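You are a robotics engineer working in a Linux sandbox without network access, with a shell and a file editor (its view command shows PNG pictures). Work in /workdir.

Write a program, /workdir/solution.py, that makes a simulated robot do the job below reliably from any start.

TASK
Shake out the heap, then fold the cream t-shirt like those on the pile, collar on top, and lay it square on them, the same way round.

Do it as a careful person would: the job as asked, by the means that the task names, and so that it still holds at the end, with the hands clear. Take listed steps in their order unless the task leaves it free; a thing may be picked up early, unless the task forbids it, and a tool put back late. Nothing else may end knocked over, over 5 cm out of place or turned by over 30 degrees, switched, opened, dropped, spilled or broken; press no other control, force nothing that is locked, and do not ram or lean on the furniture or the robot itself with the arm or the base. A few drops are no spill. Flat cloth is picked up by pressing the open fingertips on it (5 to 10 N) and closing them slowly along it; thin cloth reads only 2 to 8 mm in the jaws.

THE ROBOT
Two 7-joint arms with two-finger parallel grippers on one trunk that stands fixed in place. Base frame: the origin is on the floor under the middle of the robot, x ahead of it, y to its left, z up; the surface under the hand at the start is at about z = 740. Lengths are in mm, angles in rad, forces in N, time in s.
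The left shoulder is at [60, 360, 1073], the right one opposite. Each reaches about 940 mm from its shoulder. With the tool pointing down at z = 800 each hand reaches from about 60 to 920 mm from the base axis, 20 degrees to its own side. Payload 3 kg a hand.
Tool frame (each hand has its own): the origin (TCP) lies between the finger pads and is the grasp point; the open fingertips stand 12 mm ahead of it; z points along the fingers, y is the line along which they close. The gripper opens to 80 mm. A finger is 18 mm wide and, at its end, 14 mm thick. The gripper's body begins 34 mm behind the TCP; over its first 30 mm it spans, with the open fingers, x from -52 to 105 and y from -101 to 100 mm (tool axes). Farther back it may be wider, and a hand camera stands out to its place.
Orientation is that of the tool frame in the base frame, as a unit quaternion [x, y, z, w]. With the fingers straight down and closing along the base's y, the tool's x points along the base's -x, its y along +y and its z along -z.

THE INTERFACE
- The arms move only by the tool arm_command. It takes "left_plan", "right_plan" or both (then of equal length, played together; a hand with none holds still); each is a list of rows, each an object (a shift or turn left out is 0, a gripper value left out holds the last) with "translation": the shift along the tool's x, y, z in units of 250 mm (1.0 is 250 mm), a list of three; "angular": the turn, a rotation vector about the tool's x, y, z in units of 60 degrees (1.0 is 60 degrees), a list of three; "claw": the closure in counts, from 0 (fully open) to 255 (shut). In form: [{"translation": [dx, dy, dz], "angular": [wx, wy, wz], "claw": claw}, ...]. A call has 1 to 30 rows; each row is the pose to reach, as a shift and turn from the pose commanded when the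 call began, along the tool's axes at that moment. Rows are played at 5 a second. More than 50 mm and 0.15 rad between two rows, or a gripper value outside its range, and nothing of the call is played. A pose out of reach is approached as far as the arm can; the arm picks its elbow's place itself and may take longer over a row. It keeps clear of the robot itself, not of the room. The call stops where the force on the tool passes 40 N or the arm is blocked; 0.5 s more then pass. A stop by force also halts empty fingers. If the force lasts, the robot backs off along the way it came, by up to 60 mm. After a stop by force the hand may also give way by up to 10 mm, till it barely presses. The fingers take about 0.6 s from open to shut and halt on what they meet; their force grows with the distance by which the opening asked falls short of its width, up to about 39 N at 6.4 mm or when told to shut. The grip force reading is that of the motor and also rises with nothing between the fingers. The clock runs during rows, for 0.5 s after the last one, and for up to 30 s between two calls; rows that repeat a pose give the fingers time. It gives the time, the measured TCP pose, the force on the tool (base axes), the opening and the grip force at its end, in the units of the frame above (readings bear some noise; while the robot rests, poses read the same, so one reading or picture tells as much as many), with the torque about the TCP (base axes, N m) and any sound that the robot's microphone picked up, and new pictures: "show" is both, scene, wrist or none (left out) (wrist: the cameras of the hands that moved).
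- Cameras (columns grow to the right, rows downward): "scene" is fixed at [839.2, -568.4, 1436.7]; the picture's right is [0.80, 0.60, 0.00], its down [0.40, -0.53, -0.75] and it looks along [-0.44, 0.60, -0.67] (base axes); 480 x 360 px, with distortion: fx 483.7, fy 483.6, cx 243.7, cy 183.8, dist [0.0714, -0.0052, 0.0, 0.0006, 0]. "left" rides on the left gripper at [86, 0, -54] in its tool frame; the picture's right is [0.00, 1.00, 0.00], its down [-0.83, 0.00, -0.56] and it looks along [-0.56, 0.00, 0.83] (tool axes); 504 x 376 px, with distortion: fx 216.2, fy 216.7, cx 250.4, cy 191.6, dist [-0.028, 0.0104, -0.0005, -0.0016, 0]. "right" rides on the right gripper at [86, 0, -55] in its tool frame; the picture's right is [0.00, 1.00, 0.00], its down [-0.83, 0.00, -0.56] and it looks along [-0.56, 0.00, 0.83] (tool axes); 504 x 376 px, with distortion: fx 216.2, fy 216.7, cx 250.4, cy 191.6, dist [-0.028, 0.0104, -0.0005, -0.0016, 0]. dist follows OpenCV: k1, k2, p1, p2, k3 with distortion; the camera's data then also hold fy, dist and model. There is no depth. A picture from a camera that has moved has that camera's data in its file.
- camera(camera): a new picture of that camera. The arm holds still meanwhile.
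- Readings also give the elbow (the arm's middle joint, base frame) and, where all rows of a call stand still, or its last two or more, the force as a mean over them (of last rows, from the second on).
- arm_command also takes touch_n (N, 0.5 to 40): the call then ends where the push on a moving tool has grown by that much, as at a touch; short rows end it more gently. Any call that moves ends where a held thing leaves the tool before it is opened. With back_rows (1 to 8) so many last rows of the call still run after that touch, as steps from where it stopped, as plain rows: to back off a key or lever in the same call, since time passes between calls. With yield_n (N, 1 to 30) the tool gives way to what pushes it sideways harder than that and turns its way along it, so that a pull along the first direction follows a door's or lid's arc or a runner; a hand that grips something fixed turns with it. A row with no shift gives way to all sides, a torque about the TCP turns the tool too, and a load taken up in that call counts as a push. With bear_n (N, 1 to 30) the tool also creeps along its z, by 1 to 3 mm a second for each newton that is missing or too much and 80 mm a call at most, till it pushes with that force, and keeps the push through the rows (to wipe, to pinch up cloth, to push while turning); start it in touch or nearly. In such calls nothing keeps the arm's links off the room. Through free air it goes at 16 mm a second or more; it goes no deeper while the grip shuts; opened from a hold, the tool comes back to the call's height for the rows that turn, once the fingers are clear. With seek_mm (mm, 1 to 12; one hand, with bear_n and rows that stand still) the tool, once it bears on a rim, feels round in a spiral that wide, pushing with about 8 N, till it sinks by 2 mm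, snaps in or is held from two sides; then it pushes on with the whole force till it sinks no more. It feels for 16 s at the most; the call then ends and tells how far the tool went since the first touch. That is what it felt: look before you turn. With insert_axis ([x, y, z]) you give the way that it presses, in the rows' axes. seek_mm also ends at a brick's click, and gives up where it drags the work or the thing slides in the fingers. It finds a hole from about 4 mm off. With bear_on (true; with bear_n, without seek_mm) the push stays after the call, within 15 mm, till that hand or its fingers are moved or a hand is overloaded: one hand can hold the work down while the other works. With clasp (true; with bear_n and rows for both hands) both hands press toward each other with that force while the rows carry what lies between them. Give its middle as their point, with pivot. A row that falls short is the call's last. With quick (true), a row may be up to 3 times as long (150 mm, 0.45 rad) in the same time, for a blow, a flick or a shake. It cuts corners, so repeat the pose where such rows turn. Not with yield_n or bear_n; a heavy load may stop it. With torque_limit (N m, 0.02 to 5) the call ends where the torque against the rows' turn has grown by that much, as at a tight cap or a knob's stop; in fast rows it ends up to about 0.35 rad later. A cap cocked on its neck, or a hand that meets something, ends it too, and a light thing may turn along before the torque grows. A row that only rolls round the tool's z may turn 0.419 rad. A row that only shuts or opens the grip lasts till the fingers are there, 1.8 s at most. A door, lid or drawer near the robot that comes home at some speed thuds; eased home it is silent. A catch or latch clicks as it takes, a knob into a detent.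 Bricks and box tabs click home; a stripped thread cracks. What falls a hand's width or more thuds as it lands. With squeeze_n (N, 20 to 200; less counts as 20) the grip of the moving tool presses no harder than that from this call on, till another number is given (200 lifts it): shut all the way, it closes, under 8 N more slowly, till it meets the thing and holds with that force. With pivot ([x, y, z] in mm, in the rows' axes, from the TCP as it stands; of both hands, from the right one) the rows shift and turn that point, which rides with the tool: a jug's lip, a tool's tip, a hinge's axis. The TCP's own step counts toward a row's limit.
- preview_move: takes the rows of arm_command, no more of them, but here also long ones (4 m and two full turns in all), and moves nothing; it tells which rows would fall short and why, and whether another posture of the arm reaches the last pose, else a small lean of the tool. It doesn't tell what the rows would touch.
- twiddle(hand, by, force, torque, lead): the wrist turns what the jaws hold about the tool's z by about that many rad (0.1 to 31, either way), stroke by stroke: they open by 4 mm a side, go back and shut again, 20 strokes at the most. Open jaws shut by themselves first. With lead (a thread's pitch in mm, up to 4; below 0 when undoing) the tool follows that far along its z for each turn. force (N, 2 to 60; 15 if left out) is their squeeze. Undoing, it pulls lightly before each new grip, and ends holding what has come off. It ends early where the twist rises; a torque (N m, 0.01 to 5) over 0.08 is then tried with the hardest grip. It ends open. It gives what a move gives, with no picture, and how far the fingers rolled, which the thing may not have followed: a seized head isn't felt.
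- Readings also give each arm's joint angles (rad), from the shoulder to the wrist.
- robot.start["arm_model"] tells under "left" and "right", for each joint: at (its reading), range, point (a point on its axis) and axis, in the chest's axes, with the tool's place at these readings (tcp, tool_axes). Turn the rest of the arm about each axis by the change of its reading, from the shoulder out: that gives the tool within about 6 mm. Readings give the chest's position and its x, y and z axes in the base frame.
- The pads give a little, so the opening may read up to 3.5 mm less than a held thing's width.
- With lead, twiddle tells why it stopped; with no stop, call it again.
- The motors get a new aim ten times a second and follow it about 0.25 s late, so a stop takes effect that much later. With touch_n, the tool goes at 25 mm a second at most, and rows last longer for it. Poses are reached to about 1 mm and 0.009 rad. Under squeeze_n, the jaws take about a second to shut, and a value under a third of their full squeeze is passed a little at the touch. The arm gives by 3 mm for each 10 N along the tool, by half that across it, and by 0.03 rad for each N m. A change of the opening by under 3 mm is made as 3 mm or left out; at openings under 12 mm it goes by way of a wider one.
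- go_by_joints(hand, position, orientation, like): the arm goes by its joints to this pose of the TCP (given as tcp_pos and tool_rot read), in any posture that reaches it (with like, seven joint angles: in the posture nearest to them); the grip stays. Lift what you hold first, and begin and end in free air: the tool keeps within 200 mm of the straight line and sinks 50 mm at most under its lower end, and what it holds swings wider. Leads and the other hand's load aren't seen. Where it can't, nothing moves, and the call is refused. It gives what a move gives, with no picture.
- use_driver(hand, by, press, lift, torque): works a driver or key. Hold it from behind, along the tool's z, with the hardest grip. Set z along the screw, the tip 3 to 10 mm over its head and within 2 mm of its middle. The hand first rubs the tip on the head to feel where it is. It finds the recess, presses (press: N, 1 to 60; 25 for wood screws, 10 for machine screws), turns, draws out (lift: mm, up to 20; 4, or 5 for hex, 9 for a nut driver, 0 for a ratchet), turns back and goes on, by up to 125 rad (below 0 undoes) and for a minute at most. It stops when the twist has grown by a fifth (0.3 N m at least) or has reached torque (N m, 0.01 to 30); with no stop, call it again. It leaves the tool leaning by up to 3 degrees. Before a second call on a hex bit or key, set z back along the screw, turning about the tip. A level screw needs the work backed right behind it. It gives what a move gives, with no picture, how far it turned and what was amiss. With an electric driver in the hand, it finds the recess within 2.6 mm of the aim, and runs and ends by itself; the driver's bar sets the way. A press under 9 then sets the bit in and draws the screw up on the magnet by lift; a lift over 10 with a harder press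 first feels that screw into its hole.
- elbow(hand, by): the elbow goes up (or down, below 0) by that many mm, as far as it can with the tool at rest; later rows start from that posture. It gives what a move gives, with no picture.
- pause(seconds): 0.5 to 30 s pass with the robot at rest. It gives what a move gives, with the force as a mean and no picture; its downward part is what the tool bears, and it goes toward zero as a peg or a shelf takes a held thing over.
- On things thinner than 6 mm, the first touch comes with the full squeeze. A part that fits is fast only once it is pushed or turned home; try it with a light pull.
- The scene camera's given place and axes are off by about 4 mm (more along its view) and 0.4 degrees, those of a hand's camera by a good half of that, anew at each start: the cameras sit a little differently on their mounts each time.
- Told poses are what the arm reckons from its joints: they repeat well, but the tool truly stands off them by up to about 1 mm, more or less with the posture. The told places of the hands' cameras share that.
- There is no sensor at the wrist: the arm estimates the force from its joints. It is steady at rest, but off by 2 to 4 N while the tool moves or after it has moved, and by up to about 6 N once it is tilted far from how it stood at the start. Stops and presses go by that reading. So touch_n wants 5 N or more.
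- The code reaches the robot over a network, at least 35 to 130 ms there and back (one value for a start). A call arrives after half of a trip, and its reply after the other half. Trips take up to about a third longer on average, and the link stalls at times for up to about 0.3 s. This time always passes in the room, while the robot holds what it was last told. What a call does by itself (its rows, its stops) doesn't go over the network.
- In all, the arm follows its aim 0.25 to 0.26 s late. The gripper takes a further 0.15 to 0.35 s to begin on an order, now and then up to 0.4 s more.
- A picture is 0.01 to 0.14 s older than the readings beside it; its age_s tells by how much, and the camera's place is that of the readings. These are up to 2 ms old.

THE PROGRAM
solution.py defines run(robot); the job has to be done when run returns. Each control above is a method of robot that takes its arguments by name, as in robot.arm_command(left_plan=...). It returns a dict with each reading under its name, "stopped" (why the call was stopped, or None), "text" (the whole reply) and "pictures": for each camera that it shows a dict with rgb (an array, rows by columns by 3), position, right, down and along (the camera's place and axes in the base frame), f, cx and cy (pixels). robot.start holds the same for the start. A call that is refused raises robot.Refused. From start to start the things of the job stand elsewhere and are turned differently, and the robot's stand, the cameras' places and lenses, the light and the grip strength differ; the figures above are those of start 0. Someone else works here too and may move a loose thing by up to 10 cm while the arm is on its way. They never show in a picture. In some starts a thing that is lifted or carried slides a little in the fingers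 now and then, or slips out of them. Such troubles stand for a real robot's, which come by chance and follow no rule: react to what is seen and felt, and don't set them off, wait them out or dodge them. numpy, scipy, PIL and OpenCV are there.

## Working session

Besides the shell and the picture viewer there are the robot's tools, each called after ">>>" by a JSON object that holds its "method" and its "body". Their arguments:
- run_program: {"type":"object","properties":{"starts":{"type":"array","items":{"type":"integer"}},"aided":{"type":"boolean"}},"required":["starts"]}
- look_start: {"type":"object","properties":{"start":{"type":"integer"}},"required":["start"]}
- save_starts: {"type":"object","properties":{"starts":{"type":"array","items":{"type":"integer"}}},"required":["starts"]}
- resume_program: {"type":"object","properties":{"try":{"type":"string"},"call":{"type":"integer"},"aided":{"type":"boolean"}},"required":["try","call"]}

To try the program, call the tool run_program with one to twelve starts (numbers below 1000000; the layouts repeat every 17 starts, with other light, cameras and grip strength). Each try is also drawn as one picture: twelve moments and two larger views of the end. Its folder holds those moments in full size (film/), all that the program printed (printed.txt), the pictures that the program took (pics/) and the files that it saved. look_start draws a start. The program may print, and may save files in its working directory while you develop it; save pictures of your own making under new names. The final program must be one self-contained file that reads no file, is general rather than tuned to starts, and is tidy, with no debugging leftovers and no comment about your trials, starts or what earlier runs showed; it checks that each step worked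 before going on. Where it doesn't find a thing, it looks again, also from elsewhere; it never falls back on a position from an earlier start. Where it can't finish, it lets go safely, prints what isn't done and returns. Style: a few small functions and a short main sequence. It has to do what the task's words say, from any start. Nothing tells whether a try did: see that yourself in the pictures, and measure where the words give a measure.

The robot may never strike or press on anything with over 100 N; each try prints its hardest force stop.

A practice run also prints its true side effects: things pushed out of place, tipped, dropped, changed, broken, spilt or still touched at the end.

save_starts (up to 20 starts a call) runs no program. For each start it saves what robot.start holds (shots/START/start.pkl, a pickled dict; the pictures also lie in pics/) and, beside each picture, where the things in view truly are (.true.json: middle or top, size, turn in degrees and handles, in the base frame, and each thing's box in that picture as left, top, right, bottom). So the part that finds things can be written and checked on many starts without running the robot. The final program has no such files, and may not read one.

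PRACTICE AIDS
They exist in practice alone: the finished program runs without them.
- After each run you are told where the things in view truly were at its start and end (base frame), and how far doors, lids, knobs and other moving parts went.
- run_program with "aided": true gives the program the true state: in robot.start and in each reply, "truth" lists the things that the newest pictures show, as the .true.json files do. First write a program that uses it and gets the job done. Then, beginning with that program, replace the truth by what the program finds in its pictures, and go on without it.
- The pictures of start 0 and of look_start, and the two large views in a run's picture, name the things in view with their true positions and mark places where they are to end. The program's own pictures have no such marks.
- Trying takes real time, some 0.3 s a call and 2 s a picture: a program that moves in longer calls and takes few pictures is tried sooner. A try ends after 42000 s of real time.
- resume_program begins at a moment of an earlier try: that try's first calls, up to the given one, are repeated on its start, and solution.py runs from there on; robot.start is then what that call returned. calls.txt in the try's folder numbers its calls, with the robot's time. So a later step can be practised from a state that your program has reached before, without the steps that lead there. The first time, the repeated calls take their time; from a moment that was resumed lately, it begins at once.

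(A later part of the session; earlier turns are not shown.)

```bash
cd /workdir && ls -la . src dev | head -80 && cat src/[0-9]_*.py > solution.py && cp solution.py dev/final_v9.py && awk 'length>140' solution.py | wc -l && wc -l solution.py && diff dev/final_v8.py dev/final_v9.py; python -m py_compile solution.py && echo ok
```

```text
.:
total 104
drwxr-xr-x   9 agent agent  4096 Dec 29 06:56 .
drwxr-xr-x  22 root  root   4096 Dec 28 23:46 ..
drwxr-xr-x   2 agent agent  4096 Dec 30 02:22 __pycache__
drwxr-xr-x  11 agent agent  4096 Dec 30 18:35 dev
-rw-r--r--   1 agent agent     0 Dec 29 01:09 log.txt
-rw-r--r--   1 agent agent   747 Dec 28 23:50 mont.py
drwxr-xr-x   2 agent agent  4096 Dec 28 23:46 pics
drwxr-xr-x 232 agent agent 12288 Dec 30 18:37 runs
drwxr-xr-x  42 agent agent  4096 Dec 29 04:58 shots
-rw-r--r--   1 agent agent 55110 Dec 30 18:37 solution.py
drwxr-xr-x   2 agent agent  4096 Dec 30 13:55 src
drwxr-xr-x   3 agent agent  4096 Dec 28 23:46 start0

dev:
total 388
drwxr-xr-x 11 agent agent  4096 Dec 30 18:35 .
drwxr-xr-x  9 agent agent  4096 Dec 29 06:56 ..
-rw-r--r--  1 agent agent   400 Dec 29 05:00 aid.py
-rw-r--r--  1 agent agent   332 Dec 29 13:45 all.sh
-rw-r--r--  1 agent agent  5464 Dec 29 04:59 base.py
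-rwxr-xr-x  1 agent agent   397 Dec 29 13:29 brief.sh
-rw-r--r--  1 agent agent   960 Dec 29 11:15 cache.py
-rw-r--r--  1 agent agent   534 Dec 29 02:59 dry.py
-rw-r--r--  1 agent agent   742 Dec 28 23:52 e1.py
-rw-r--r--  1 agent agent  1326 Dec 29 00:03 e2.py
-rw-r--r--  1 agent agent  2747 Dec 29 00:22 e3.py
-rw-r--r--  1 agent agent  7558 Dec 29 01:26 e4.py
-rw-r--r--  1 agent agent  1150 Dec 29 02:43 e5.py
-rw-r--r--  1 agent agent  8658 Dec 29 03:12 e6.py
-rw-r--r--  1 agent agent  9531 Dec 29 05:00 e7.py
-rw-r--r--  1 agent agent  2310 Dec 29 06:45 e8.py
-rw-r--r--  1 agent agent  1007 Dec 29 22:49 faces.py
-rw-r--r--  1 agent agent   912 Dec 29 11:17 feat.py
-rw-r--r--  1 agent agent 49511 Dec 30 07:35 final_v7.py
-rw-r--r--  1 agent agent 49897 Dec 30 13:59 final_v8.py
-rw-r--r--  1 agent agent   915 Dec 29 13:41 flats.py
-rw-r--r--  1 agent agent  1042 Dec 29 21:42 grips.py
-rw-r--r--  1 agent agent   680 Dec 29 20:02 junk.py
-rw-r--r--  1 agent agent  1571 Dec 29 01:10 kin.py
-rw-r--r--  1 agent agent   810 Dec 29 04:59 lib.py
-rw-r--r--  1 agent agent  3029 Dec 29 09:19 lib2.py
-rw-r--r--  1 agent agent   592 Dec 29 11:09 looksheet.py
-rw-r--r--  1 agent agent   992 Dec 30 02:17 mkres.py
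-rw-r--r--  1 agent agent   630 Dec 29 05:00 mkvar.py
-rw-r--r--  1 agent agent  5462 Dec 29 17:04 mock.py
-rw-r--r--  1 agent agent   696 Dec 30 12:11 offline.py
-rw-r--r--  1 agent agent  1349 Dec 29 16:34 packets.py
-rw-r--r--  1 agent agent  1021 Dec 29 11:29 plans.py
-rw-r--r--  1 agent agent  1585 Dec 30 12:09 replay.py
-rw-r--r--  1 agent agent  5554 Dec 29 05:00 see.py
-rw-r--r--  1 agent agent   351 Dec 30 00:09 sheet1.py
-rw-r--r--  1 agent agent  1104 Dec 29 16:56 sizes.py
-rw-r--r--  1 agent agent  1145 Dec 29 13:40 spans.py
drwxr-xr-x  2 agent agent  4096 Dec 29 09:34 src_v1
drwxr-xr-x  2 agent agent  4096 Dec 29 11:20 src_v2
drwxr-xr-x  2 agent agent  4096 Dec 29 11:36 src_v3
drwxr-xr-x  2 agent agent  4096 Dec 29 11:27 src_v3a
drwxr-xr-x  2 agent agent  4096 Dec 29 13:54 src_v4
drwxr-xr-x  2 agent agent  4096 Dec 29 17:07 src_v5
drwxr-xr-x  2 agent agent  4096 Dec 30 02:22 src_v6
drwxr-xr-x  2 agent agent  4096 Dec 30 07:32 src_v7
drwxr-xr-x  2 agent agent  4096 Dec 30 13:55 src_v8
-rw-r--r--  1 agent agent  1264 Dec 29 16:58 stackcheck.py
-rw-r--r--  1 agent agent   736 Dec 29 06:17 stage.py
-rw-r--r--  1 agent agent   764 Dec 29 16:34 story.sh
-rw-r--r--  1 agent agent   140 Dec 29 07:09 sub.py
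-rw-r--r--  1 agent agent  1237 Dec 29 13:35 tips.py
-rw-r--r--  1 agent agent   345 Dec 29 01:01 tops.py
-rw-r--r--  1 agent agent   344 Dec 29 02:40 tv.py
-rw-r--r--  1 agent agent  1342 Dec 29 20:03 twotips.py
-rw-r--r--  1 agent agent   807 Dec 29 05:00 var.py
-rw-r--r--  1 agent agent  1567 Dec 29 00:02 vis.py
-rw-r--r--  1 agent agent  5343 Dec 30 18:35 world.py
-rw-r--r--  1 agent agent  3843 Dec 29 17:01 wrap.py
-rw-r--r--  1 agent agent   973 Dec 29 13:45 x1.py
-rw-r--r--  1 agent agent  2662 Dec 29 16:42 x2.py
-rw-r--r--  1 agent agent   635 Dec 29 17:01 x3.py
-rw-r--r--  1 agent agent   338 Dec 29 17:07 x4.py
0
1047 solution.py
691c691,694
<     """The pose, width and length of the pile's top, with or without the shirt, seen from straight above."""
---
>     """The pose, width and length of the pile's top, with or without the shirt, seen from straight above.
> 
>     The outline of the bare pile misses the thin rim of its collar, so its middle lies a little further that way.
>     """
695,696c698,699
<         found = find_folded(view, near)
<         if norm(found[0][:2] - near) < 60:
---
>         pose, width, length = find_folded(view, near)
>         if norm(pose[:2] - near) < 60:
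698,699c701,702
<         near = found[0][:2]
<     return found
---
>         near = pose[:2]
>     return np.r_[place([0, 0 if loaded else -6], pose)[0], pose[2]], width, length
938c941,942
<     arms.release(HANDS)
---
>     arms.set_jaws(HANDS, 32, 32)
>     arms.go(held(99, 64, 15), held(40, 150), step=28)
944,946c948,950
<     oversize = vec(width - PILE_WIDTH, length - PILE_LENGTH)
<     overhang = np.abs(local(pose[:2], table.pile)) + oversize / 2
<     if overhang.max() > 21 or abs(oversize).max() > 25 or abs(wrap(pose[2] - table.pile[2])) > 8:
---
>     size_error = abs(vec(width - PILE_WIDTH, length - PILE_LENGTH))
>     edge_error = np.abs(local(pose[:2], table.pile)) + size_error / 2
>     if edge_error.max() > 23 or size_error.max() > 25 or abs(wrap(pose[2] - table.pile[2])) > 8:
ok
```

```bash
cd /workdir && cat src/1_base.py src/2_arms.py
```

```text
"""Shake out the cream t-shirt, fold it and lay it square on the pile.

Lengths are in mm and angles in degrees. A pose on the table is (x, y, heading of the collar).
A point of the shirt is (u, v): u to the left of its middle, v down from the collar.
An attitude of a hand is (yaw, lean along x, lean along y), all 0 for fingers straight down.
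"""
import cv2
import numpy as np
from scipy import ndimage
from scipy.spatial.transform import Rotation

HANDS = ("left", "right")
SIDE = {"left": 1, "right": -1}
OTHER = {"left": "right", "right": "left"}
ARM_BASE = {h: np.array([60, 360 * SIDE[h], 1073.0]) for h in HANDS}
OPEN, SHUT = 80, 0
TIME_LIMIT = 1200

TABLE, PILE_TOP, OTHER_THINGS_TOP, TABLE_DEPTH = 740, 781, 860, 700
PILE_WIDTH, PILE_LENGTH = 215, 244
SHIRT_LENGTH, HALF_BODY, STRIP_WIDTH = 491, 173, 198
NECK_TO_SLEEVE = np.array([[0, 15], [30, 12], [56, 1], [72, 13], [160, 54], [215, 86], [267, 125], [226, 214]], float)


class Setback(Exception):
    """A step did not turn out as it should."""


# ---------------------------------------------------------------- geometry

def vec(*values):
    return np.array(values, float)


def norm(v):
    return np.linalg.norm(v, axis=-1)


def at(p, z):
    return vec(p[0], p[1], z)


def way(angle):
    return np.stack([np.cos(np.radians(angle)), np.sin(np.radians(angle))], -1)


def heading(d):
    return np.degrees(np.arctan2(d[..., 1], d[..., 0]))


def wrap(angle, middle=0, span=360):
    return (angle - middle + span / 2) % span + middle - span / 2


def place(points, pose):
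    """Where points (u, v) of a shirt lie on the table, for one pose or for many."""
    u, v = np.reshape(points, (-1, 2)).T[..., None]
    return pose[..., None, :2] + u * way(pose[..., 2:] + 90) - v * way(pose[..., 2:])


def local(points, pose):
    """The (u, v) of points on the table."""
    d = points - pose[:2]
    return d @ way(pose[2] + 90), -d @ way(pose[2])


def rectangle(width, start, end):
    return np.array([[-width / 2, start], [width / 2, start], [width / 2, end], [-width / 2, end], [-width / 2, start]])


def off_pile(points, pile):
    """How far outside a pile with this pose the points lie."""
    u, v = local(points, pile)
    return np.maximum(abs(u) - PILE_WIDTH / 2, abs(v) - PILE_LENGTH / 2)


def trace(line, step):
    """Evenly spaced points along a line."""
    run = np.r_[0, np.cumsum(norm(np.diff(line, axis=0)))]
    return np.stack([np.interp(np.arange(0, run[-1], step), run, c) for c in np.transpose(line)], 1)


def grid(*ranges):
    return np.stack(np.meshgrid(*ranges, indexing="ij"), -1)


# ---------------------------------------------------------------- moving

HAND_OUTLINE = [[-52, -101], [40, -101], [105, -45], [105, 45], [40, 101], [-52, 101], [-52, -101]]
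HAND_BODY = np.array([[x, y, z] for x, y in trace(HAND_OUTLINE, 15) for z in (-34, -64)])


def tool(yaw, lean=0, towards=0):
    return np.r_[yaw, lean * way(towards)]


def rotation(attitude):
    yaw, ahead, aside = attitude
    return Rotation.from_rotvec([aside, -ahead, 0], degrees=True) * Rotation.from_euler("yz", [180, yaw], degrees=True)


def reach(hand, p):
    return norm(p[..., :2] - ARM_BASE[hand][:2])


def easy_yaw(hand, p):
    """The middle of the wrist's range."""
    return heading(p[:2] - ARM_BASE[hand][:2]) - 45 * SIDE[hand]


def feasible(hand, p, attitude, level=False):
    """The attitude, turned into the wrist's range and leaned as far as the arm needs; it may keep the fingertips level."""
    middle, d = easy_yaw(hand, p), p - ARM_BASE[hand]
    attitude = np.r_[middle + np.clip(wrap(attitude[0] - middle), -140, 140), attitude[1:]]
    aside = wrap(attitude[0] - heading(d), 0, 180)
    outward = way(heading(d) + (aside if level and abs(aside) < 42 else 0))
    for _ in range(70):
        axis = rotation(attitude).apply([0, 0, 1])
        to_wrist, wrist = np.hypot(d @ axis - 210, norm(np.cross(d, axis)) - 88), d - 210 * axis
        elbow_has_room = hand == "left" or np.hypot(norm(wrist[:2]) - 8, wrist[2] - 317) > 385
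        if 238 <= to_wrist <= 695 and elbow_has_room:
            break
        attitude[1:] += outward * (1 if to_wrist > 695 else -1)
    return attitude


def hull(row):
    """Points on the fingertips and round the body of a hand whose position, attitude and opening this row gives."""
    fingertips = grid([-9, 9], np.array([-1, 1]) * (row[6] / 2 + 14), [12]).reshape(-1, 3)
    return row[:3] + rotation(row[3:6]).apply(np.vstack([fingertips, HAND_BODY]))


class Arms:
    """Moves the hands through stations. A station maps hands to (position, attitude, opening); None keeps a value."""

    def __init__(self, robot):
        self.robot, self.reading, self.table = robot, robot.start, None
        self.yaw = {h: easy_yaw(h, self.position(h)) for h in HANDS}
        self.opening = {h: OPEN for h in HANDS}

    def position(self, hand):
        return np.array(self.reading[hand + "_tcp_pos"], float)

    def orientation(self, hand):
        return Rotation.from_quat(self.reading[hand + "_tool_rot"])

    def state(self, hand):
        """Position, attitude and opening in one row."""
        axis = self.orientation(hand).apply([0, 0, 1])
        attitude = tool(0, np.degrees(np.arccos(min(-axis[2], 1))), heading(axis))
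        roll = (rotation(attitude).inv() * self.orientation(hand)).as_rotvec(degrees=True)[2]
        return np.r_[self.position(hand), wrap(-roll, self.yaw[hand]), attitude[1:], self.opening[hand]]

    def span(self):
        return norm(self.position("left") - self.position("right"))

    def holds(self, hand):
        return self.opening[hand] == SHUT and self.reading[hand + "_width"] > 1

    def has_time(self, needed=0):
        return self.reading["clock"] + needed < TIME_LIMIT

    def plan(self, hand, rows):
        back = self.orientation(hand).inv()
        return [{"translation": (back.apply(row[:3] - self.position(hand)) / 250).tolist(),
                 "angular": ((back * rotation(row[3:6])).as_rotvec(degrees=True) / 60).tolist(),
                 "claw": round(255 * (1 - row[6] / OPEN))} for row in rows]

    def cleared(self, paths, pushing, longest):
        """The rows, shifted clear of the surroundings, and divided where that makes a step too long."""
        routes = {h: np.vstack([self.state(h), rows]) for h, rows in paths.items()}
        if self.table:
            for route in routes.values():
                route[1:, :3] += [self.table.way_out(hull(row), pushing) for row in route[1:]]
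        parts = 1 + int(max(norm(np.diff(route[:, :3], axis=0)).max() for route in routes.values()) / longest)
        return {h: np.linspace(r[:-1], r[1:], parts + 1, axis=1)[:, 1:].reshape(-1, 7) for h, r in routes.items()}

    def play(self, paths, pushing=False, shortcuts=2, **options):
        """Play rows like those of state() and check that the hands got there.

        After a slip they go on if they still hold cloth. Where the arms are in each other's way they cut the corner.
        """
        paths = self.cleared(paths, pushing, 149 if "quick" in options else 49.5)
        for first in range(0, max(map(len, paths.values())), 30):
            part = {h: rows[first:first + 30] for h, rows in paths.items()}
            try:
                self.reading = self.robot.arm_command(**{h + "_plan": self.plan(h, part[h]) for h in part}, **options)
            except self.robot.Refused as refusal:
                raise Setback(f"a move was refused: {refusal}")
            stop, gaps = self.reading["stopped"], np.max([norm(part[h][:, :3] - self.position(h)) for h in part], 0)
            reached = len(gaps) - 1 - np.argmin(gaps[::-1])
            for h, rows in part.items():
                self.yaw[h], self.opening[h] = rows[reached, 3], rows[-1, 6]
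            if any(self.opening[h] == SHUT and not self.holds(h) for h in part):
                raise Setback("a hand does not hold the shirt")
            if stop and "left the tool" in stop:
                return self.play({h: rows[first + reached:] for h, rows in paths.items()}, pushing, shortcuts, **options)
            if not stop and gaps[-1] > 25 and shortcuts and reached + 3 < len(gaps):
                return self.play({h: rows[first + reached + 3:] for h, rows in paths.items()}, pushing, shortcuts - 1, **options)
            if stop and "touch_n" in options:
                return
            if stop or gaps[-1] > 25:
                raise Setback(f"a move ended early: {stop or 'out of reach'}")

    def go(self, *stations, step=47, turn=0.135, rest=0, **options):
        """Go through the stations in one sweep that starts and ends gently, then rest for some rows."""
        routes = {h: [self.state(h)] for h in HANDS if any(h in station for station in stations)}
        marks = [0]
        for station in stations:
            rows = 1e-3
            for h, route in routes.items():
                start, goal = route[-1], route[-1].copy()
                for part, value in zip((slice(0, 3), slice(3, 6), 6), station.get(h, ())):
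                    if value is not None:
                        goal[part] = value
                goal[3:6] = feasible(h, goal[:3], goal[3:6])
                turns = [rotation(a) for a in np.linspace(start[3:6], goal[3:6], 9)]
                swing = 8 * max((a.inv() * b).magnitude() for a, b in zip(turns, turns[1:]))
                rows = max(rows, norm(goal[:3] - start[:3]) / step, swing / turn)
                route.append(goal)
            marks.append(marks[-1] + rows)
        pace = np.r_[0.35, 0.7, np.ones(max(int(np.ceil(marks[-1])) - 2, 0)), 0.65, 0.3]
        times = marks[-1] * np.r_[np.cumsum(pace) / pace.sum(), np.ones(rest)]
        self.play({h: np.stack([np.interp(times, marks, c) for c in np.transpose(route)], 1) for h, route in routes.items()},
                  **options)

    def shifted(self, hands, shift):
        return {h: (self.position(h) + shift,) for h in hands}

    def shake(self, hands, stroke, times):
        swing = np.outer([1, 1, 0, 0] * times + [0], np.r_[stroke, 0, 0, 0, 0])
        self.play({h: self.state(h) + swing for h in hands}, quick=True)

    def pinch(self, station, opening, draw=None, press=7.5):
        """Set the open fingertips down, press with some newtons where they stand on cloth, and close them slowly."""
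        self.go(*({h: (p + [0, 0, up], feasible(h, p + [0, 0, 15], attitude, level=True), opening)
                   for h, (p, attitude) in station.items()} for up in (95, 28)))
        down = {h: np.r_[p, self.state(h)[3:6], opening] for h, (p, _) in station.items()}
        self.play({h: row + np.outer([21, 17, 0], np.eye(7)[2]) for h, row in down.items()})
        closed = vec(0, 0, 0, 0.25, 0.5, 0.75, 1)
        self.play({h: row + np.outer(closed, np.r_[draw[h] if draw else (0, 0), 0, 0, 0, 0, -opening]) for h, row in down.items()},
                  **({"bear_n": press} if press else {}))

    def set_jaws(self, hands, *openings):
        self.play({h: np.array([np.r_[self.state(h)[:6] + [0, 0, 1, 0, 0, 0], opening] for opening in openings]) for h in hands})

    def tighten(self, hands):
        """Shut once more the jaws that have halted on the cloth with little force."""
        for h in hands:
            if self.reading[h + "_finger_force"] < 12:
                self.set_jaws([h], max(self.reading[h + "_width"] - 3.5, 1.6), SHUT, SHUT)

    def release(self, hands):
        """Open a little, so that the fingers don't push the cloth aside, and rise."""
        self.set_jaws(hands, 32, 32)
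        self.go(self.shifted(hands, [0, 0, 70]))

    def unwind(self, hand):
        """Bring an elbow that has drifted sideways back on top."""
        joints = np.array(self.reading[hand + "_joint angles"])
        if abs(joints[2]) > 0.5:
            like = np.r_[joints[0] + joints[2], joints[1], 0, joints[3], 0, joints[5:]]
            try:
                self.reading = self.robot.go_by_joints(hand=hand, position=self.position(hand).tolist(),
                                                       orientation=self.orientation(hand).as_quat().tolist(), like=like.tolist())
            except self.robot.Refused:
                pass

    def pictures(self, station, **idle):
        """Go to a station with open hands and take their cameras' pictures; an idle hand may move meanwhile."""
        self.go({h: (p, attitude, OPEN) for h, (p, attitude) in {**station, **idle}.items()})
        for h in station:
            self.unwind(h)
        return [self.robot.camera(camera=h)["pictures"][h] for h in station]


def facing(points, z, splay=0, lean=(0, 0)):
    """A station with the left and the right hand at two points, their jaws closing across the line between them."""
    inward = heading(points[::-1] - points)
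    return {h: (at(p, z), tool(a, splay, a) + np.r_[0, lean]) for h, p, a in zip(HANDS, points, inward)}
```

```bash
cd /workdir && cat src/3_see.py src/4_plan.py
```

```text
# ---------------------------------------------------------------- seeing

CELL, LEAST_CLOTH = 2.0, 4000
GRID = grid(np.arange(200, 940, CELL), np.arange(-800, 760, CELL))


def project(pic, points):
    d = points - np.asarray(pic["position"])
    depth = d @ pic["along"]
    x, y = (d @ pic[axis] / np.maximum(depth, 1) for axis in ("right", "down"))
    k1, k2, p1, p2, k3 = pic["dist"]
    r = np.minimum(x * x + y * y, 3)
    s = 1 + k1 * r + k2 * r ** 2 + k3 * r ** 3
    column = pic["f"] * (x * s + 2 * p1 * x * y + p2 * (r + 2 * x * x)) + pic["cx"]
    row = pic["fy"] * (y * s + p1 * (r + 2 * y * y) + 2 * p2 * x * y) + pic["cy"]
    return np.where((depth > 20)[..., None], np.stack([column, row], -1), -99).astype(np.float32)


def top_view(pic, z):
    """A hand camera's picture laid out on the plane z: log colours, and where it shows more than the fingers."""
    pixels = project(pic, np.dstack([GRID, np.full(GRID.shape[:2], z)]))
    height, width = pic["rgb"].shape[:2]
    fingers = (pixels[..., 1] > 0.645 * height) & (abs(pixels[..., 0] - width / 2) > 0.135 * width)
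    shown = (pixels > 2).all(-1) & (pixels < [width - 3, 0.94 * height]).all(-1) & ~fingers
    rgb = cv2.remap(pic["rgb"], pixels, None, cv2.INTER_LINEAR).astype(np.float32)
    return np.log(cv2.GaussianBlur(rgb, (0, 0), 0.8) + 2), shown


def local_mean(image, mask, radius):
    small = [cv2.resize(a.astype(np.float32), None, fx=0.2, fy=0.2, interpolation=cv2.INTER_AREA) for a in (image * mask, mask)]
    total, weight = (cv2.GaussianBlur(a, (0, 0), radius / CELL / 5) for a in small)
    return cv2.resize(total / (weight + 1e-9), image.shape[::-1])


def contrast(pic, z):
    """How cloth-like each place is, and how much yellower, lighter and greener than the bare table."""
    tone, shown = top_view(pic, z)
    layers = tone[..., :2].mean(-1) - tone[..., 2], tone.mean(-1), tone[..., 1] - tone[..., 0]
    near = shown & (GRID[..., 0] > 340) & (norm(GRID - pic["position"][:2]) < 600)
    lit = shown & (layers[1] > np.median(layers[1][near]) - 0.6)
    smooth = local_mean(layers[0], shown, 5)
    bare = tidy(lit & (abs(smooth - np.percentile(smooth[near], 18)) < 0.04), 10, 0)
    yellow, light, green = (a - local_mean(a, bare, r) for a, r in zip(layers, (90, 50, 90)))
    tint, shine = np.clip(yellow / 0.11, -0.5, 1.3), np.clip(light / 0.45, -0.3, 1)
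    return np.stack([np.minimum((tint + shine) / 2, tint + 0.35), yellow, light, green]) * shown, shown


class View:
    """What some pictures show together of the plane z."""

    def __init__(self, pics, z=TABLE + 4):
        layers, shown = zip(*(contrast(pic, z) for pic in pics))
        weights = [s / (1 + (norm(GRID - pic["position"][:2]) / 350) ** 4) for s, pic in zip(shown, pics)]
        cloth, self.yellow, self.light, green = sum(a * w for a, w in zip(layers, weights)) / (sum(weights) + 1e-9)
        self.cloth = cloth > 0.45
        self.footprint = self.cloth & np.all([(a[0] > 0.35) | ~s for a, s in zip(layers, shown)], 0)
        greener, lighter = (a - local_mean(a, self.cloth, 25) for a in (green, self.light))
        self.leaves = (greener > 0.02) & (lighter < -0.1) & (distance(tidy(self.cloth, 0, 18)) < -12)


def tidy(mask, speck, gap):
    """Drop specks from a mask and close gaps in it."""
    for operation, size in ((cv2.MORPH_OPEN, speck), (cv2.MORPH_CLOSE, gap)):
        disc = cv2.getStructuringElement(cv2.MORPH_ELLIPSE, (int(size / CELL) | 1,) * 2)
        mask = cv2.morphologyEx(mask.astype(np.uint8), operation, disc)
    return mask > 0


def area(mask):
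    return mask.sum() * CELL ** 2


def patches(mask, least_area):
    labels, count = ndimage.label(tidy(mask, 10, 0))
    return [labels == k for k in range(1, count + 1) if area(labels == k) > least_area]


def patch_near(mask, near):
    """The patch of the mask that has most of itself near a place."""
    found = patches(mask, LEAST_CLOTH)
    if not found:
        raise Setback("no cloth is in view")
    best = max(found, key=lambda patch: np.exp(-(norm(GRID[patch] - near) / 200) ** 2).sum())
    return ndimage.binary_fill_holes(tidy(best, 0, 18))


def sample(image, points):
    return ndimage.map_coordinates(image, np.moveaxis((points - GRID[0, 0]) / CELL, -1, 0), order=1, mode="nearest")


def distance(mask):
    """Distance from the mask's rim, negative inside it."""
    inner, outer = (cv2.distanceTransform(m.astype(np.uint8), cv2.DIST_L2, 5) for m in (mask, ~mask))
    return cv2.GaussianBlur((outer - inner) * CELL, (0, 0), 1)


def rim(mask):
    contours = cv2.findContours(mask.astype(np.uint8), cv2.RETR_EXTERNAL, cv2.CHAIN_APPROX_NONE)[0]
    columns, rows = max(contours, key=len)[:, 0].T
    return GRID[rows, columns]


def edge_from(mask, start, direction):
    """Where a ray that starts inside the mask leaves it."""
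    ray = start + np.arange(600)[:, None] * direction
    return ray[np.argmax(sample(distance(mask), ray) > 0)]


def fit(mask, outline, inner, poses):
    """The pose that lays an outline on the mask's rim with the inner points inside, and its mean error."""
    field = distance(mask)

    def error(pose, cap):
        off_rim = np.minimum(abs(sample(field, place(outline, pose))), cap).mean(-1)
        return off_rim + np.clip(sample(field, place(inner, pose)) + 10, 0, cap).mean(-1)

    best = poses[np.argsort(error(poses, 25))[:40]]
    random = np.random.default_rng(0)
    for spread in (8, 6, 4, 3, 2, 1.5, 1):
        steps = random.normal(0, spread, (len(best), 12, 3)) * [1, 1, 0.4]
        poses = np.vstack([best, (best[:, None] + steps).reshape(-1, 3)])
        best = poses[np.argsort(error(poses, 12))[:20]]
    return best[0], error(best[0], 12)


def find_front_edge(pics):
    steps = 0
    for pic in pics:
        tone, shown = top_view(pic, TABLE)
        light = np.ma.array(tone.mean(-1), mask=~shown)[:110]
        steps = steps + np.ma.median(abs(light[3:] - light[:-3]), axis=1).filled(0)
    return GRID[np.argmax(steps) + 2, 0, 0]


def find_box(mask, guess):
    """The pose of the middle, the width and the length of the least rectangle round a patch that heads about so."""
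    middle, _, angle = cv2.minAreaRect(rim(mask).astype(np.float32))
    pose = np.r_[middle, wrap(angle, guess, 90)]
    return (pose, *np.ptp(local(rim(mask), pose), axis=1))


def find_folded(view, near):
    """The box of a folded shirt; its print lies on the half away from the collar."""
    mask = patch_near(tidy(patch_near(view.cloth, near), 36, 0), near)
    leaves = GRID[view.leaves & mask]
    if len(leaves) < 20:
        raise Setback("no folded shirt is in view")
    return find_box(mask, heading(GRID[mask].mean(0) - np.median(leaves, 0)))


def find_tip(mask, cost):
    """The end that sticks out most, less a cost of the place, and the heading from that end into the cloth."""
    points, body, depth = rim(mask), GRID[mask], distance(mask)
    core = max(-40, 0.7 * depth.min())
    protrusion = sample(distance(depth < core), points) + core
    tip = body[norm(body - points[np.argmax(protrusion + 12 * np.minimum(protrusion, 11) - cost(points))]) < 30].mean(0)
    return tip, heading(body[norm(body - tip) < 50].mean(0) - tip)


def find_collar(mask):
    """The shirt's pose from the outline of its collar, its shoulders and one of its sleeves, and the error."""
    poses = np.array([[*(p + 14 * way(a)), a] for p in rim(mask)[::4] for a in range(0, 360, 8)])
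    fits = []
    for side in (1, -1):
        outline = np.vstack([trace(NECK_TO_SLEEVE[:5] * [-side, 1], 20), trace(NECK_TO_SLEEVE * [side, 1], 9)])
        fits.append(fit(mask, outline, np.array([[-90, 90], [0, 50], [110, 70], [200, 130]]) * [side, 1], poses))
    return min(fits, key=lambda found: found[1])


def find_hem(mask):
    """The pose of a shirt with its hem towards the robot, from the hem and the lower part of the sides, and the error."""
    poses = np.array([[*p, a] for p in rim(mask)[::3] for a in range(-44, 45, 4)])
    half = trace([[HALF_BODY, -190], [HALF_BODY, 0], [0, 0]], 12)
    pose, error = fit(mask, np.vstack([half, half * [-1, 1]]), [[-130, -230], [0, -280], [130, -230]], poses)
    return np.r_[place([0, -SHIRT_LENGTH], pose)[0], pose[2]], error


def find_flat(mask, hem):
    """The pose of a spread shirt, through its collar and the middle of its hem, and the error at the shoulders."""
    half = trace(NECK_TO_SLEEVE[:5], 7)[:-3]
    poses = hem + grid(range(-40, 41, 8), range(-40, 41, 8), range(-9, 10, 3)).reshape(-1, 3)
    neck, error = fit(mask, np.vstack([half, half * [-1, 1]]), [0, 100], poses)
    return np.r_[neck[:2], heading(neck[:2] - place([0, SHIRT_LENGTH], hem)[0])], error


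class Lie:
    """How the shirt lies: the face that is up, and its pose by the hem, the shoulders or a sleeve, where these show."""

    def __init__(self, view, mask):
        self.mask, self.footprint = mask, patch_near(mask & view.footprint, GRID[mask].mean(0))
        self.by_hem, self.hem_error = find_hem(mask)
        self.by_shoulders, self.shoulder_error = find_flat(mask, self.by_hem)
        self.by_sleeve, sleeve_error = find_collar(mask)
        self.shows_hem = self.hem_error < 6.4
        self.shows_shoulders = self.shows_hem and self.shoulder_error < 4.2
        self.shows_sleeve = not self.shows_hem and sleeve_error < 4.3 and area(mask) > 70000
        self.face = 1 if np.sum(view.leaves & mask) > 30 else -1

    def is_smooth(self, slack):
        """Whether it lies front up, at its full size, with a straight hem and even shoulders."""
        is_full = area(self.mask) > 152000 and local(self.by_shoulders[:2], self.by_hem)[1] < 30
        return self.face > 0 and is_full and self.hem_error < 3.7 + slack and self.shoulder_error < 4.2 + slack

    def cuffs(self):
        return place([[255 * self.face, 105], [-255 * self.face, 105]], self.by_sleeve)

    def best_end(self):
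        """The end to take with the left hand so that the front comes up, if the outline tells it."""
        if self.shows_sleeve:
            return self.cuffs()[0]
        if self.shows_hem:
            u, v = (HALF_BODY, SHIRT_LENGTH) if self.shows_shoulders else (250, 130)
            return place([u * self.face, v], self.by_hem)[0]


# ---------------------------------------------------------------- planning

SHOULDER_GRIP, HEM_GRIP, STRIP_GRIP = 72, 468, 80
FOLD_LINE = np.array([[98, 45], [91, 470]], float)


def pair(half, v):
    """Points for the left and the right hand on both sides of the shirt's middle."""
    return np.array([[half, v], [-half, v]], float)


def excess(value, limit):
    return np.maximum(value - limit, 0) ** 2


class Table:
    """The free part of the table, between the pile and the other things, and what is known of the shirt on it."""

    def __init__(self, front, left, pile, shirt):
        self.front, self.left, self.pile, self.shirt = front, left, pile, shirt
        self.wall, self.pile_home, self.loaded = front + TABLE_DEPTH, None, False
        self.handle, self.trust, self.openings = shirt - [0, 2000], 0.25, 0
        self.ends, self.missed = None, []

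    def off_pile(self, points):
        return off_pile(points, self.pile)

    def margin(self, points):
        x, y = np.moveaxis(points, -1, 0)
        edges = [x - self.front + 18, self.wall - x, self.left + 15 - y, y - self.pile[1]]
        return np.min(edges + [self.off_pile(points)], 0)

    def middle(self):
        return vec(self.front + TABLE_DEPTH / 2, (self.pile[1] + PILE_WIDTH / 2 + self.left) / 2)

    def free(self):
        """Where in a top view cloth can only be the shirt."""
        return (self.margin(GRID) > 0) & (GRID[..., 1] < self.left - 4) & (self.off_pile(GRID) > 22)

    def expect(self, shirt, handle, ends=None):
        """Note where the shirt lies, and about where there is an end for the left hand alone, or one for each hand."""
        self.shirt, self.handle, self.ends, self.trust = shirt, handle, ends, 0.8

    def way_out(self, points, pushing):
        """The shift that takes points clear of the wall, the other things, the table and, unless pushing it, the pile."""
        x, y, z = points.T
        ground = TABLE if pushing else np.interp(self.off_pile(points[:, :2]), [8, 24], [PILE_TOP, TABLE])
        room = [self.wall - x, self.left - 5 + 2 * np.maximum(z - OTHER_THINGS_TOP, 0) - y, z - ground - 2.7]
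        return np.minimum(np.min(room, 1), 0) * [1, 1, -1]

    def cramped(self, points, low=True):
        """How much room a hand lacks at these places, on the table or high above it."""
        x, y = np.moveaxis(points, -1, 0)
        lacks = [x + 115 - self.wall, y + 140 - self.left, 68 - self.off_pile(points)] if low else [x + 100 - self.wall]
        return np.maximum(lacks, 0).sum(0)

    def tip_cost(self, points):
        misses = sum(norm(points - tip) < 80 for tip in self.missed)
        return self.trust * norm(points - self.handle) + 3 * self.cramped(points) + 150 * misses

    def find_grip(self, mask, cost):
        """An end of the shirt, or a place further in where a hand lacks room there, and the heading into the cloth."""
        tip, inward = find_tip(mask, cost)
        places = tip + np.arange(0, 50, 5)[:, None] * way(inward)
        return places[np.argmin(self.cramped(places) + 0.3 * norm(places - tip))], inward

    def crowding(self, outline, poses):
        margin = self.margin(place(outline, poses)).min(-1)
        return 3 * excess(40, margin) + 30 * excess(15, margin)

    def strain(self, points, low=True, stretch=0):
        """How awkward it is to have the left and the right hand at these pairs of points."""
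        total = 0
        for k, h in enumerate(HANDS):
            p = points[..., k, :]
            arm, other = p - ARM_BASE[h][:2], points[..., 1 - k, :] - ARM_BASE[h][:2]
            share = np.clip((arm * other).sum(-1) / norm(arm) ** 2, 0, 1)
            far = norm(arm) - (stretch if low else 60)
            total += 0.05 * excess(far, 680) + 2 * excess(far, 785) + 0.3 * excess(370 if low else 320, norm(arm))
            total += 3 * excess(280, norm(arm)) + 12 * self.cramped(p, low) ** 2
            gap, wanted = norm(other - share[..., None] * arm), np.minimum(250, norm(other - arm))
            total += 0.1 * excess(wanted, gap) + 5 * excess(0.8 * wanted, gap)
        return total

    def within_reach(self, points):
        """Whether the left and the right hand can take these two points without crossing."""
        return points[0, 1] - points[1, 1] > -60 and self.strain(points) < 25000 and self.cramped(points).max() < 12

    def poses(self, nearest=420):
        return grid(self.front + np.arange(nearest, 590, 10), np.arange(self.pile[1], self.left, 12), np.arange(-40, 41, 5)).reshape(-1, 3)


def fold_grip(side, order, inset=0):
    """The ends of the fold line on one side of the shirt; order 1 gives the shoulder's end to the left hand."""
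    return (FOLD_LINE[::order] - [inset, 0]) * [side, 1]


FOLDS = [(side, order) for side in (1, -1) for order in (1, -1)]


def plan_strip(table, fold, room):
    """The cost of the best place to lay the strip with this fold, and that place."""
    poses = table.poses()
    cost = table.crowding(trace(rectangle(270, 10, SHIRT_LENGTH) - [30 * fold[0], 0], 50), poses)
    cost += room.crowding(trace(rectangle(PILE_WIDTH, 10, SHIRT_LENGTH), 25), poses)
    cost += table.strain(place(fold_grip(*fold), poses), stretch=20) + table.strain(place(fold_grip(*fold, 230), poses), low=False)
    cost += room.strain(place(pair(STRIP_GRIP, SHIRT_LENGTH / 2), poses)) + 0.5 * poses[:, 2] ** 2
    return cost.min(), poses[np.argmin(cost)]


def plan_flat(table):
    """Where to spread the shirt so that it lies free and the hands can get at a fold line."""
    poses = table.poses()
    half = np.vstack([NECK_TO_SLEEVE[2:5], [[215, 110], [195, 210], [HALF_BODY, 350], [HALF_BODY, SHIRT_LENGTH]]])
    cost = table.crowding(np.vstack([half, half * [-1, 1]]), poses)
    cost += table.strain(place(pair(156, HEM_GRIP), poses)) + table.strain(place(pair(156, 0), poses), low=False)
    cost += np.min([table.strain(place(fold_grip(*fold), poses)) + plan_strip(table, fold, table)[0] for fold in FOLDS], 0)
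    return poses[np.argmin(cost)]


def plan_stretch(table):
    """Where to end with the hands when laying down the shirt that hangs between two of its ends."""
    poses = table.poses(340)
    cost = table.crowding(trace(rectangle(370, 0, 390), 50), poses) + table.strain(place(pair(245, -10), poses))
    cost += table.strain(place(pair(260, 400), poses), low=False) + table.strain(place(pair(156, 360), poses))
    return poses[np.argmin(cost + 0.5 * poses[:, 2] ** 2)]


def overreach(pile):
    """How far the left hand falls short of laying the shirt on a pile with this pose."""
    far, near = np.moveaxis(reach("left", place([[STRIP_GRIP, -135], [STRIP_GRIP, 99]], pile)), -1, 0)
    return np.maximum(far - 855, near - 800)


def pushed(pile, target, share=1.0):
    """The pile's pose part way along the arc on which a push at the middle of its side brings it to the target."""
    chord = target - pile[:2]
    push = pile[2] + 90 * np.sign(wrap(heading(chord) - pile[2]))
    bend = wrap(heading(chord) - push)
    length = norm(chord) * share * np.sinc(bend * share / 180) / np.sinc(bend / 180)
    middle = pile[:2] + length[..., None] * way(push + bend * share)
    return np.concatenate([middle, (pile[2] + 2 * bend * share)[..., None]], -1)


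def plan_pile(table, stretch):
    """The nearest pose to slide the pile to where both hands can work on it, the left one stretching so much."""
    targets = table.pile[:2] + grid(np.arange(-160, 161, 8), np.arange(40, 330, 8)).reshape(-1, 2)
    poses = pushed(table.pile, targets)
    length, turn = norm(targets - table.pile[:2]), abs(poses[:, 2] - table.pile[2])
    cost = length + excess(overreach(poses), stretch) + excess(turn, length / 4.5) + excess(abs(poses[:, 2]), 35)
    return poses[np.argmin(cost + excess(table.front + 170, targets[:, 0]))]


def astray(poses, home):
    """How far piles with these poses are shifted and turned from their place; 1 is as far as they may be."""
    return np.hypot(norm(poses[..., :2] - home[:2]) / 50, wrap(poses[..., 2] - home[2]) / 30)


def plan_return(table):
    """Where to push the pile so that it comes closest to its old place and heading."""
    targets = table.pile_home[:2] + grid(range(-40, 41, 4), range(-40, 41, 4)).reshape(-1, 2)
    return targets[np.argmin(astray(pushed(table.pile, targets), table.pile_home))]


def plan_fold(table, flat):
    """The fold line to take, the pose of the strip, and the pose that the pile needs for the strip to be laid on it."""
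    piles = [plan_pile(table, stretch) for stretch in (0, 25, 50)] if overreach(table.pile) > 20 else [table.pile]
    choices = []
    for fold, pile in ((fold, pile) for fold in FOLDS for pile in piles):
        cost, strip = plan_strip(table, fold, Table(table.front, table.left, pile, table.shirt))
        choices.append((cost + table.strain(place(fold_grip(*fold), flat)) + 2 * excess(overreach(pile), 0), fold, strip, pile))
    return min(choices, key=lambda choice: choice[0])[1:]
```

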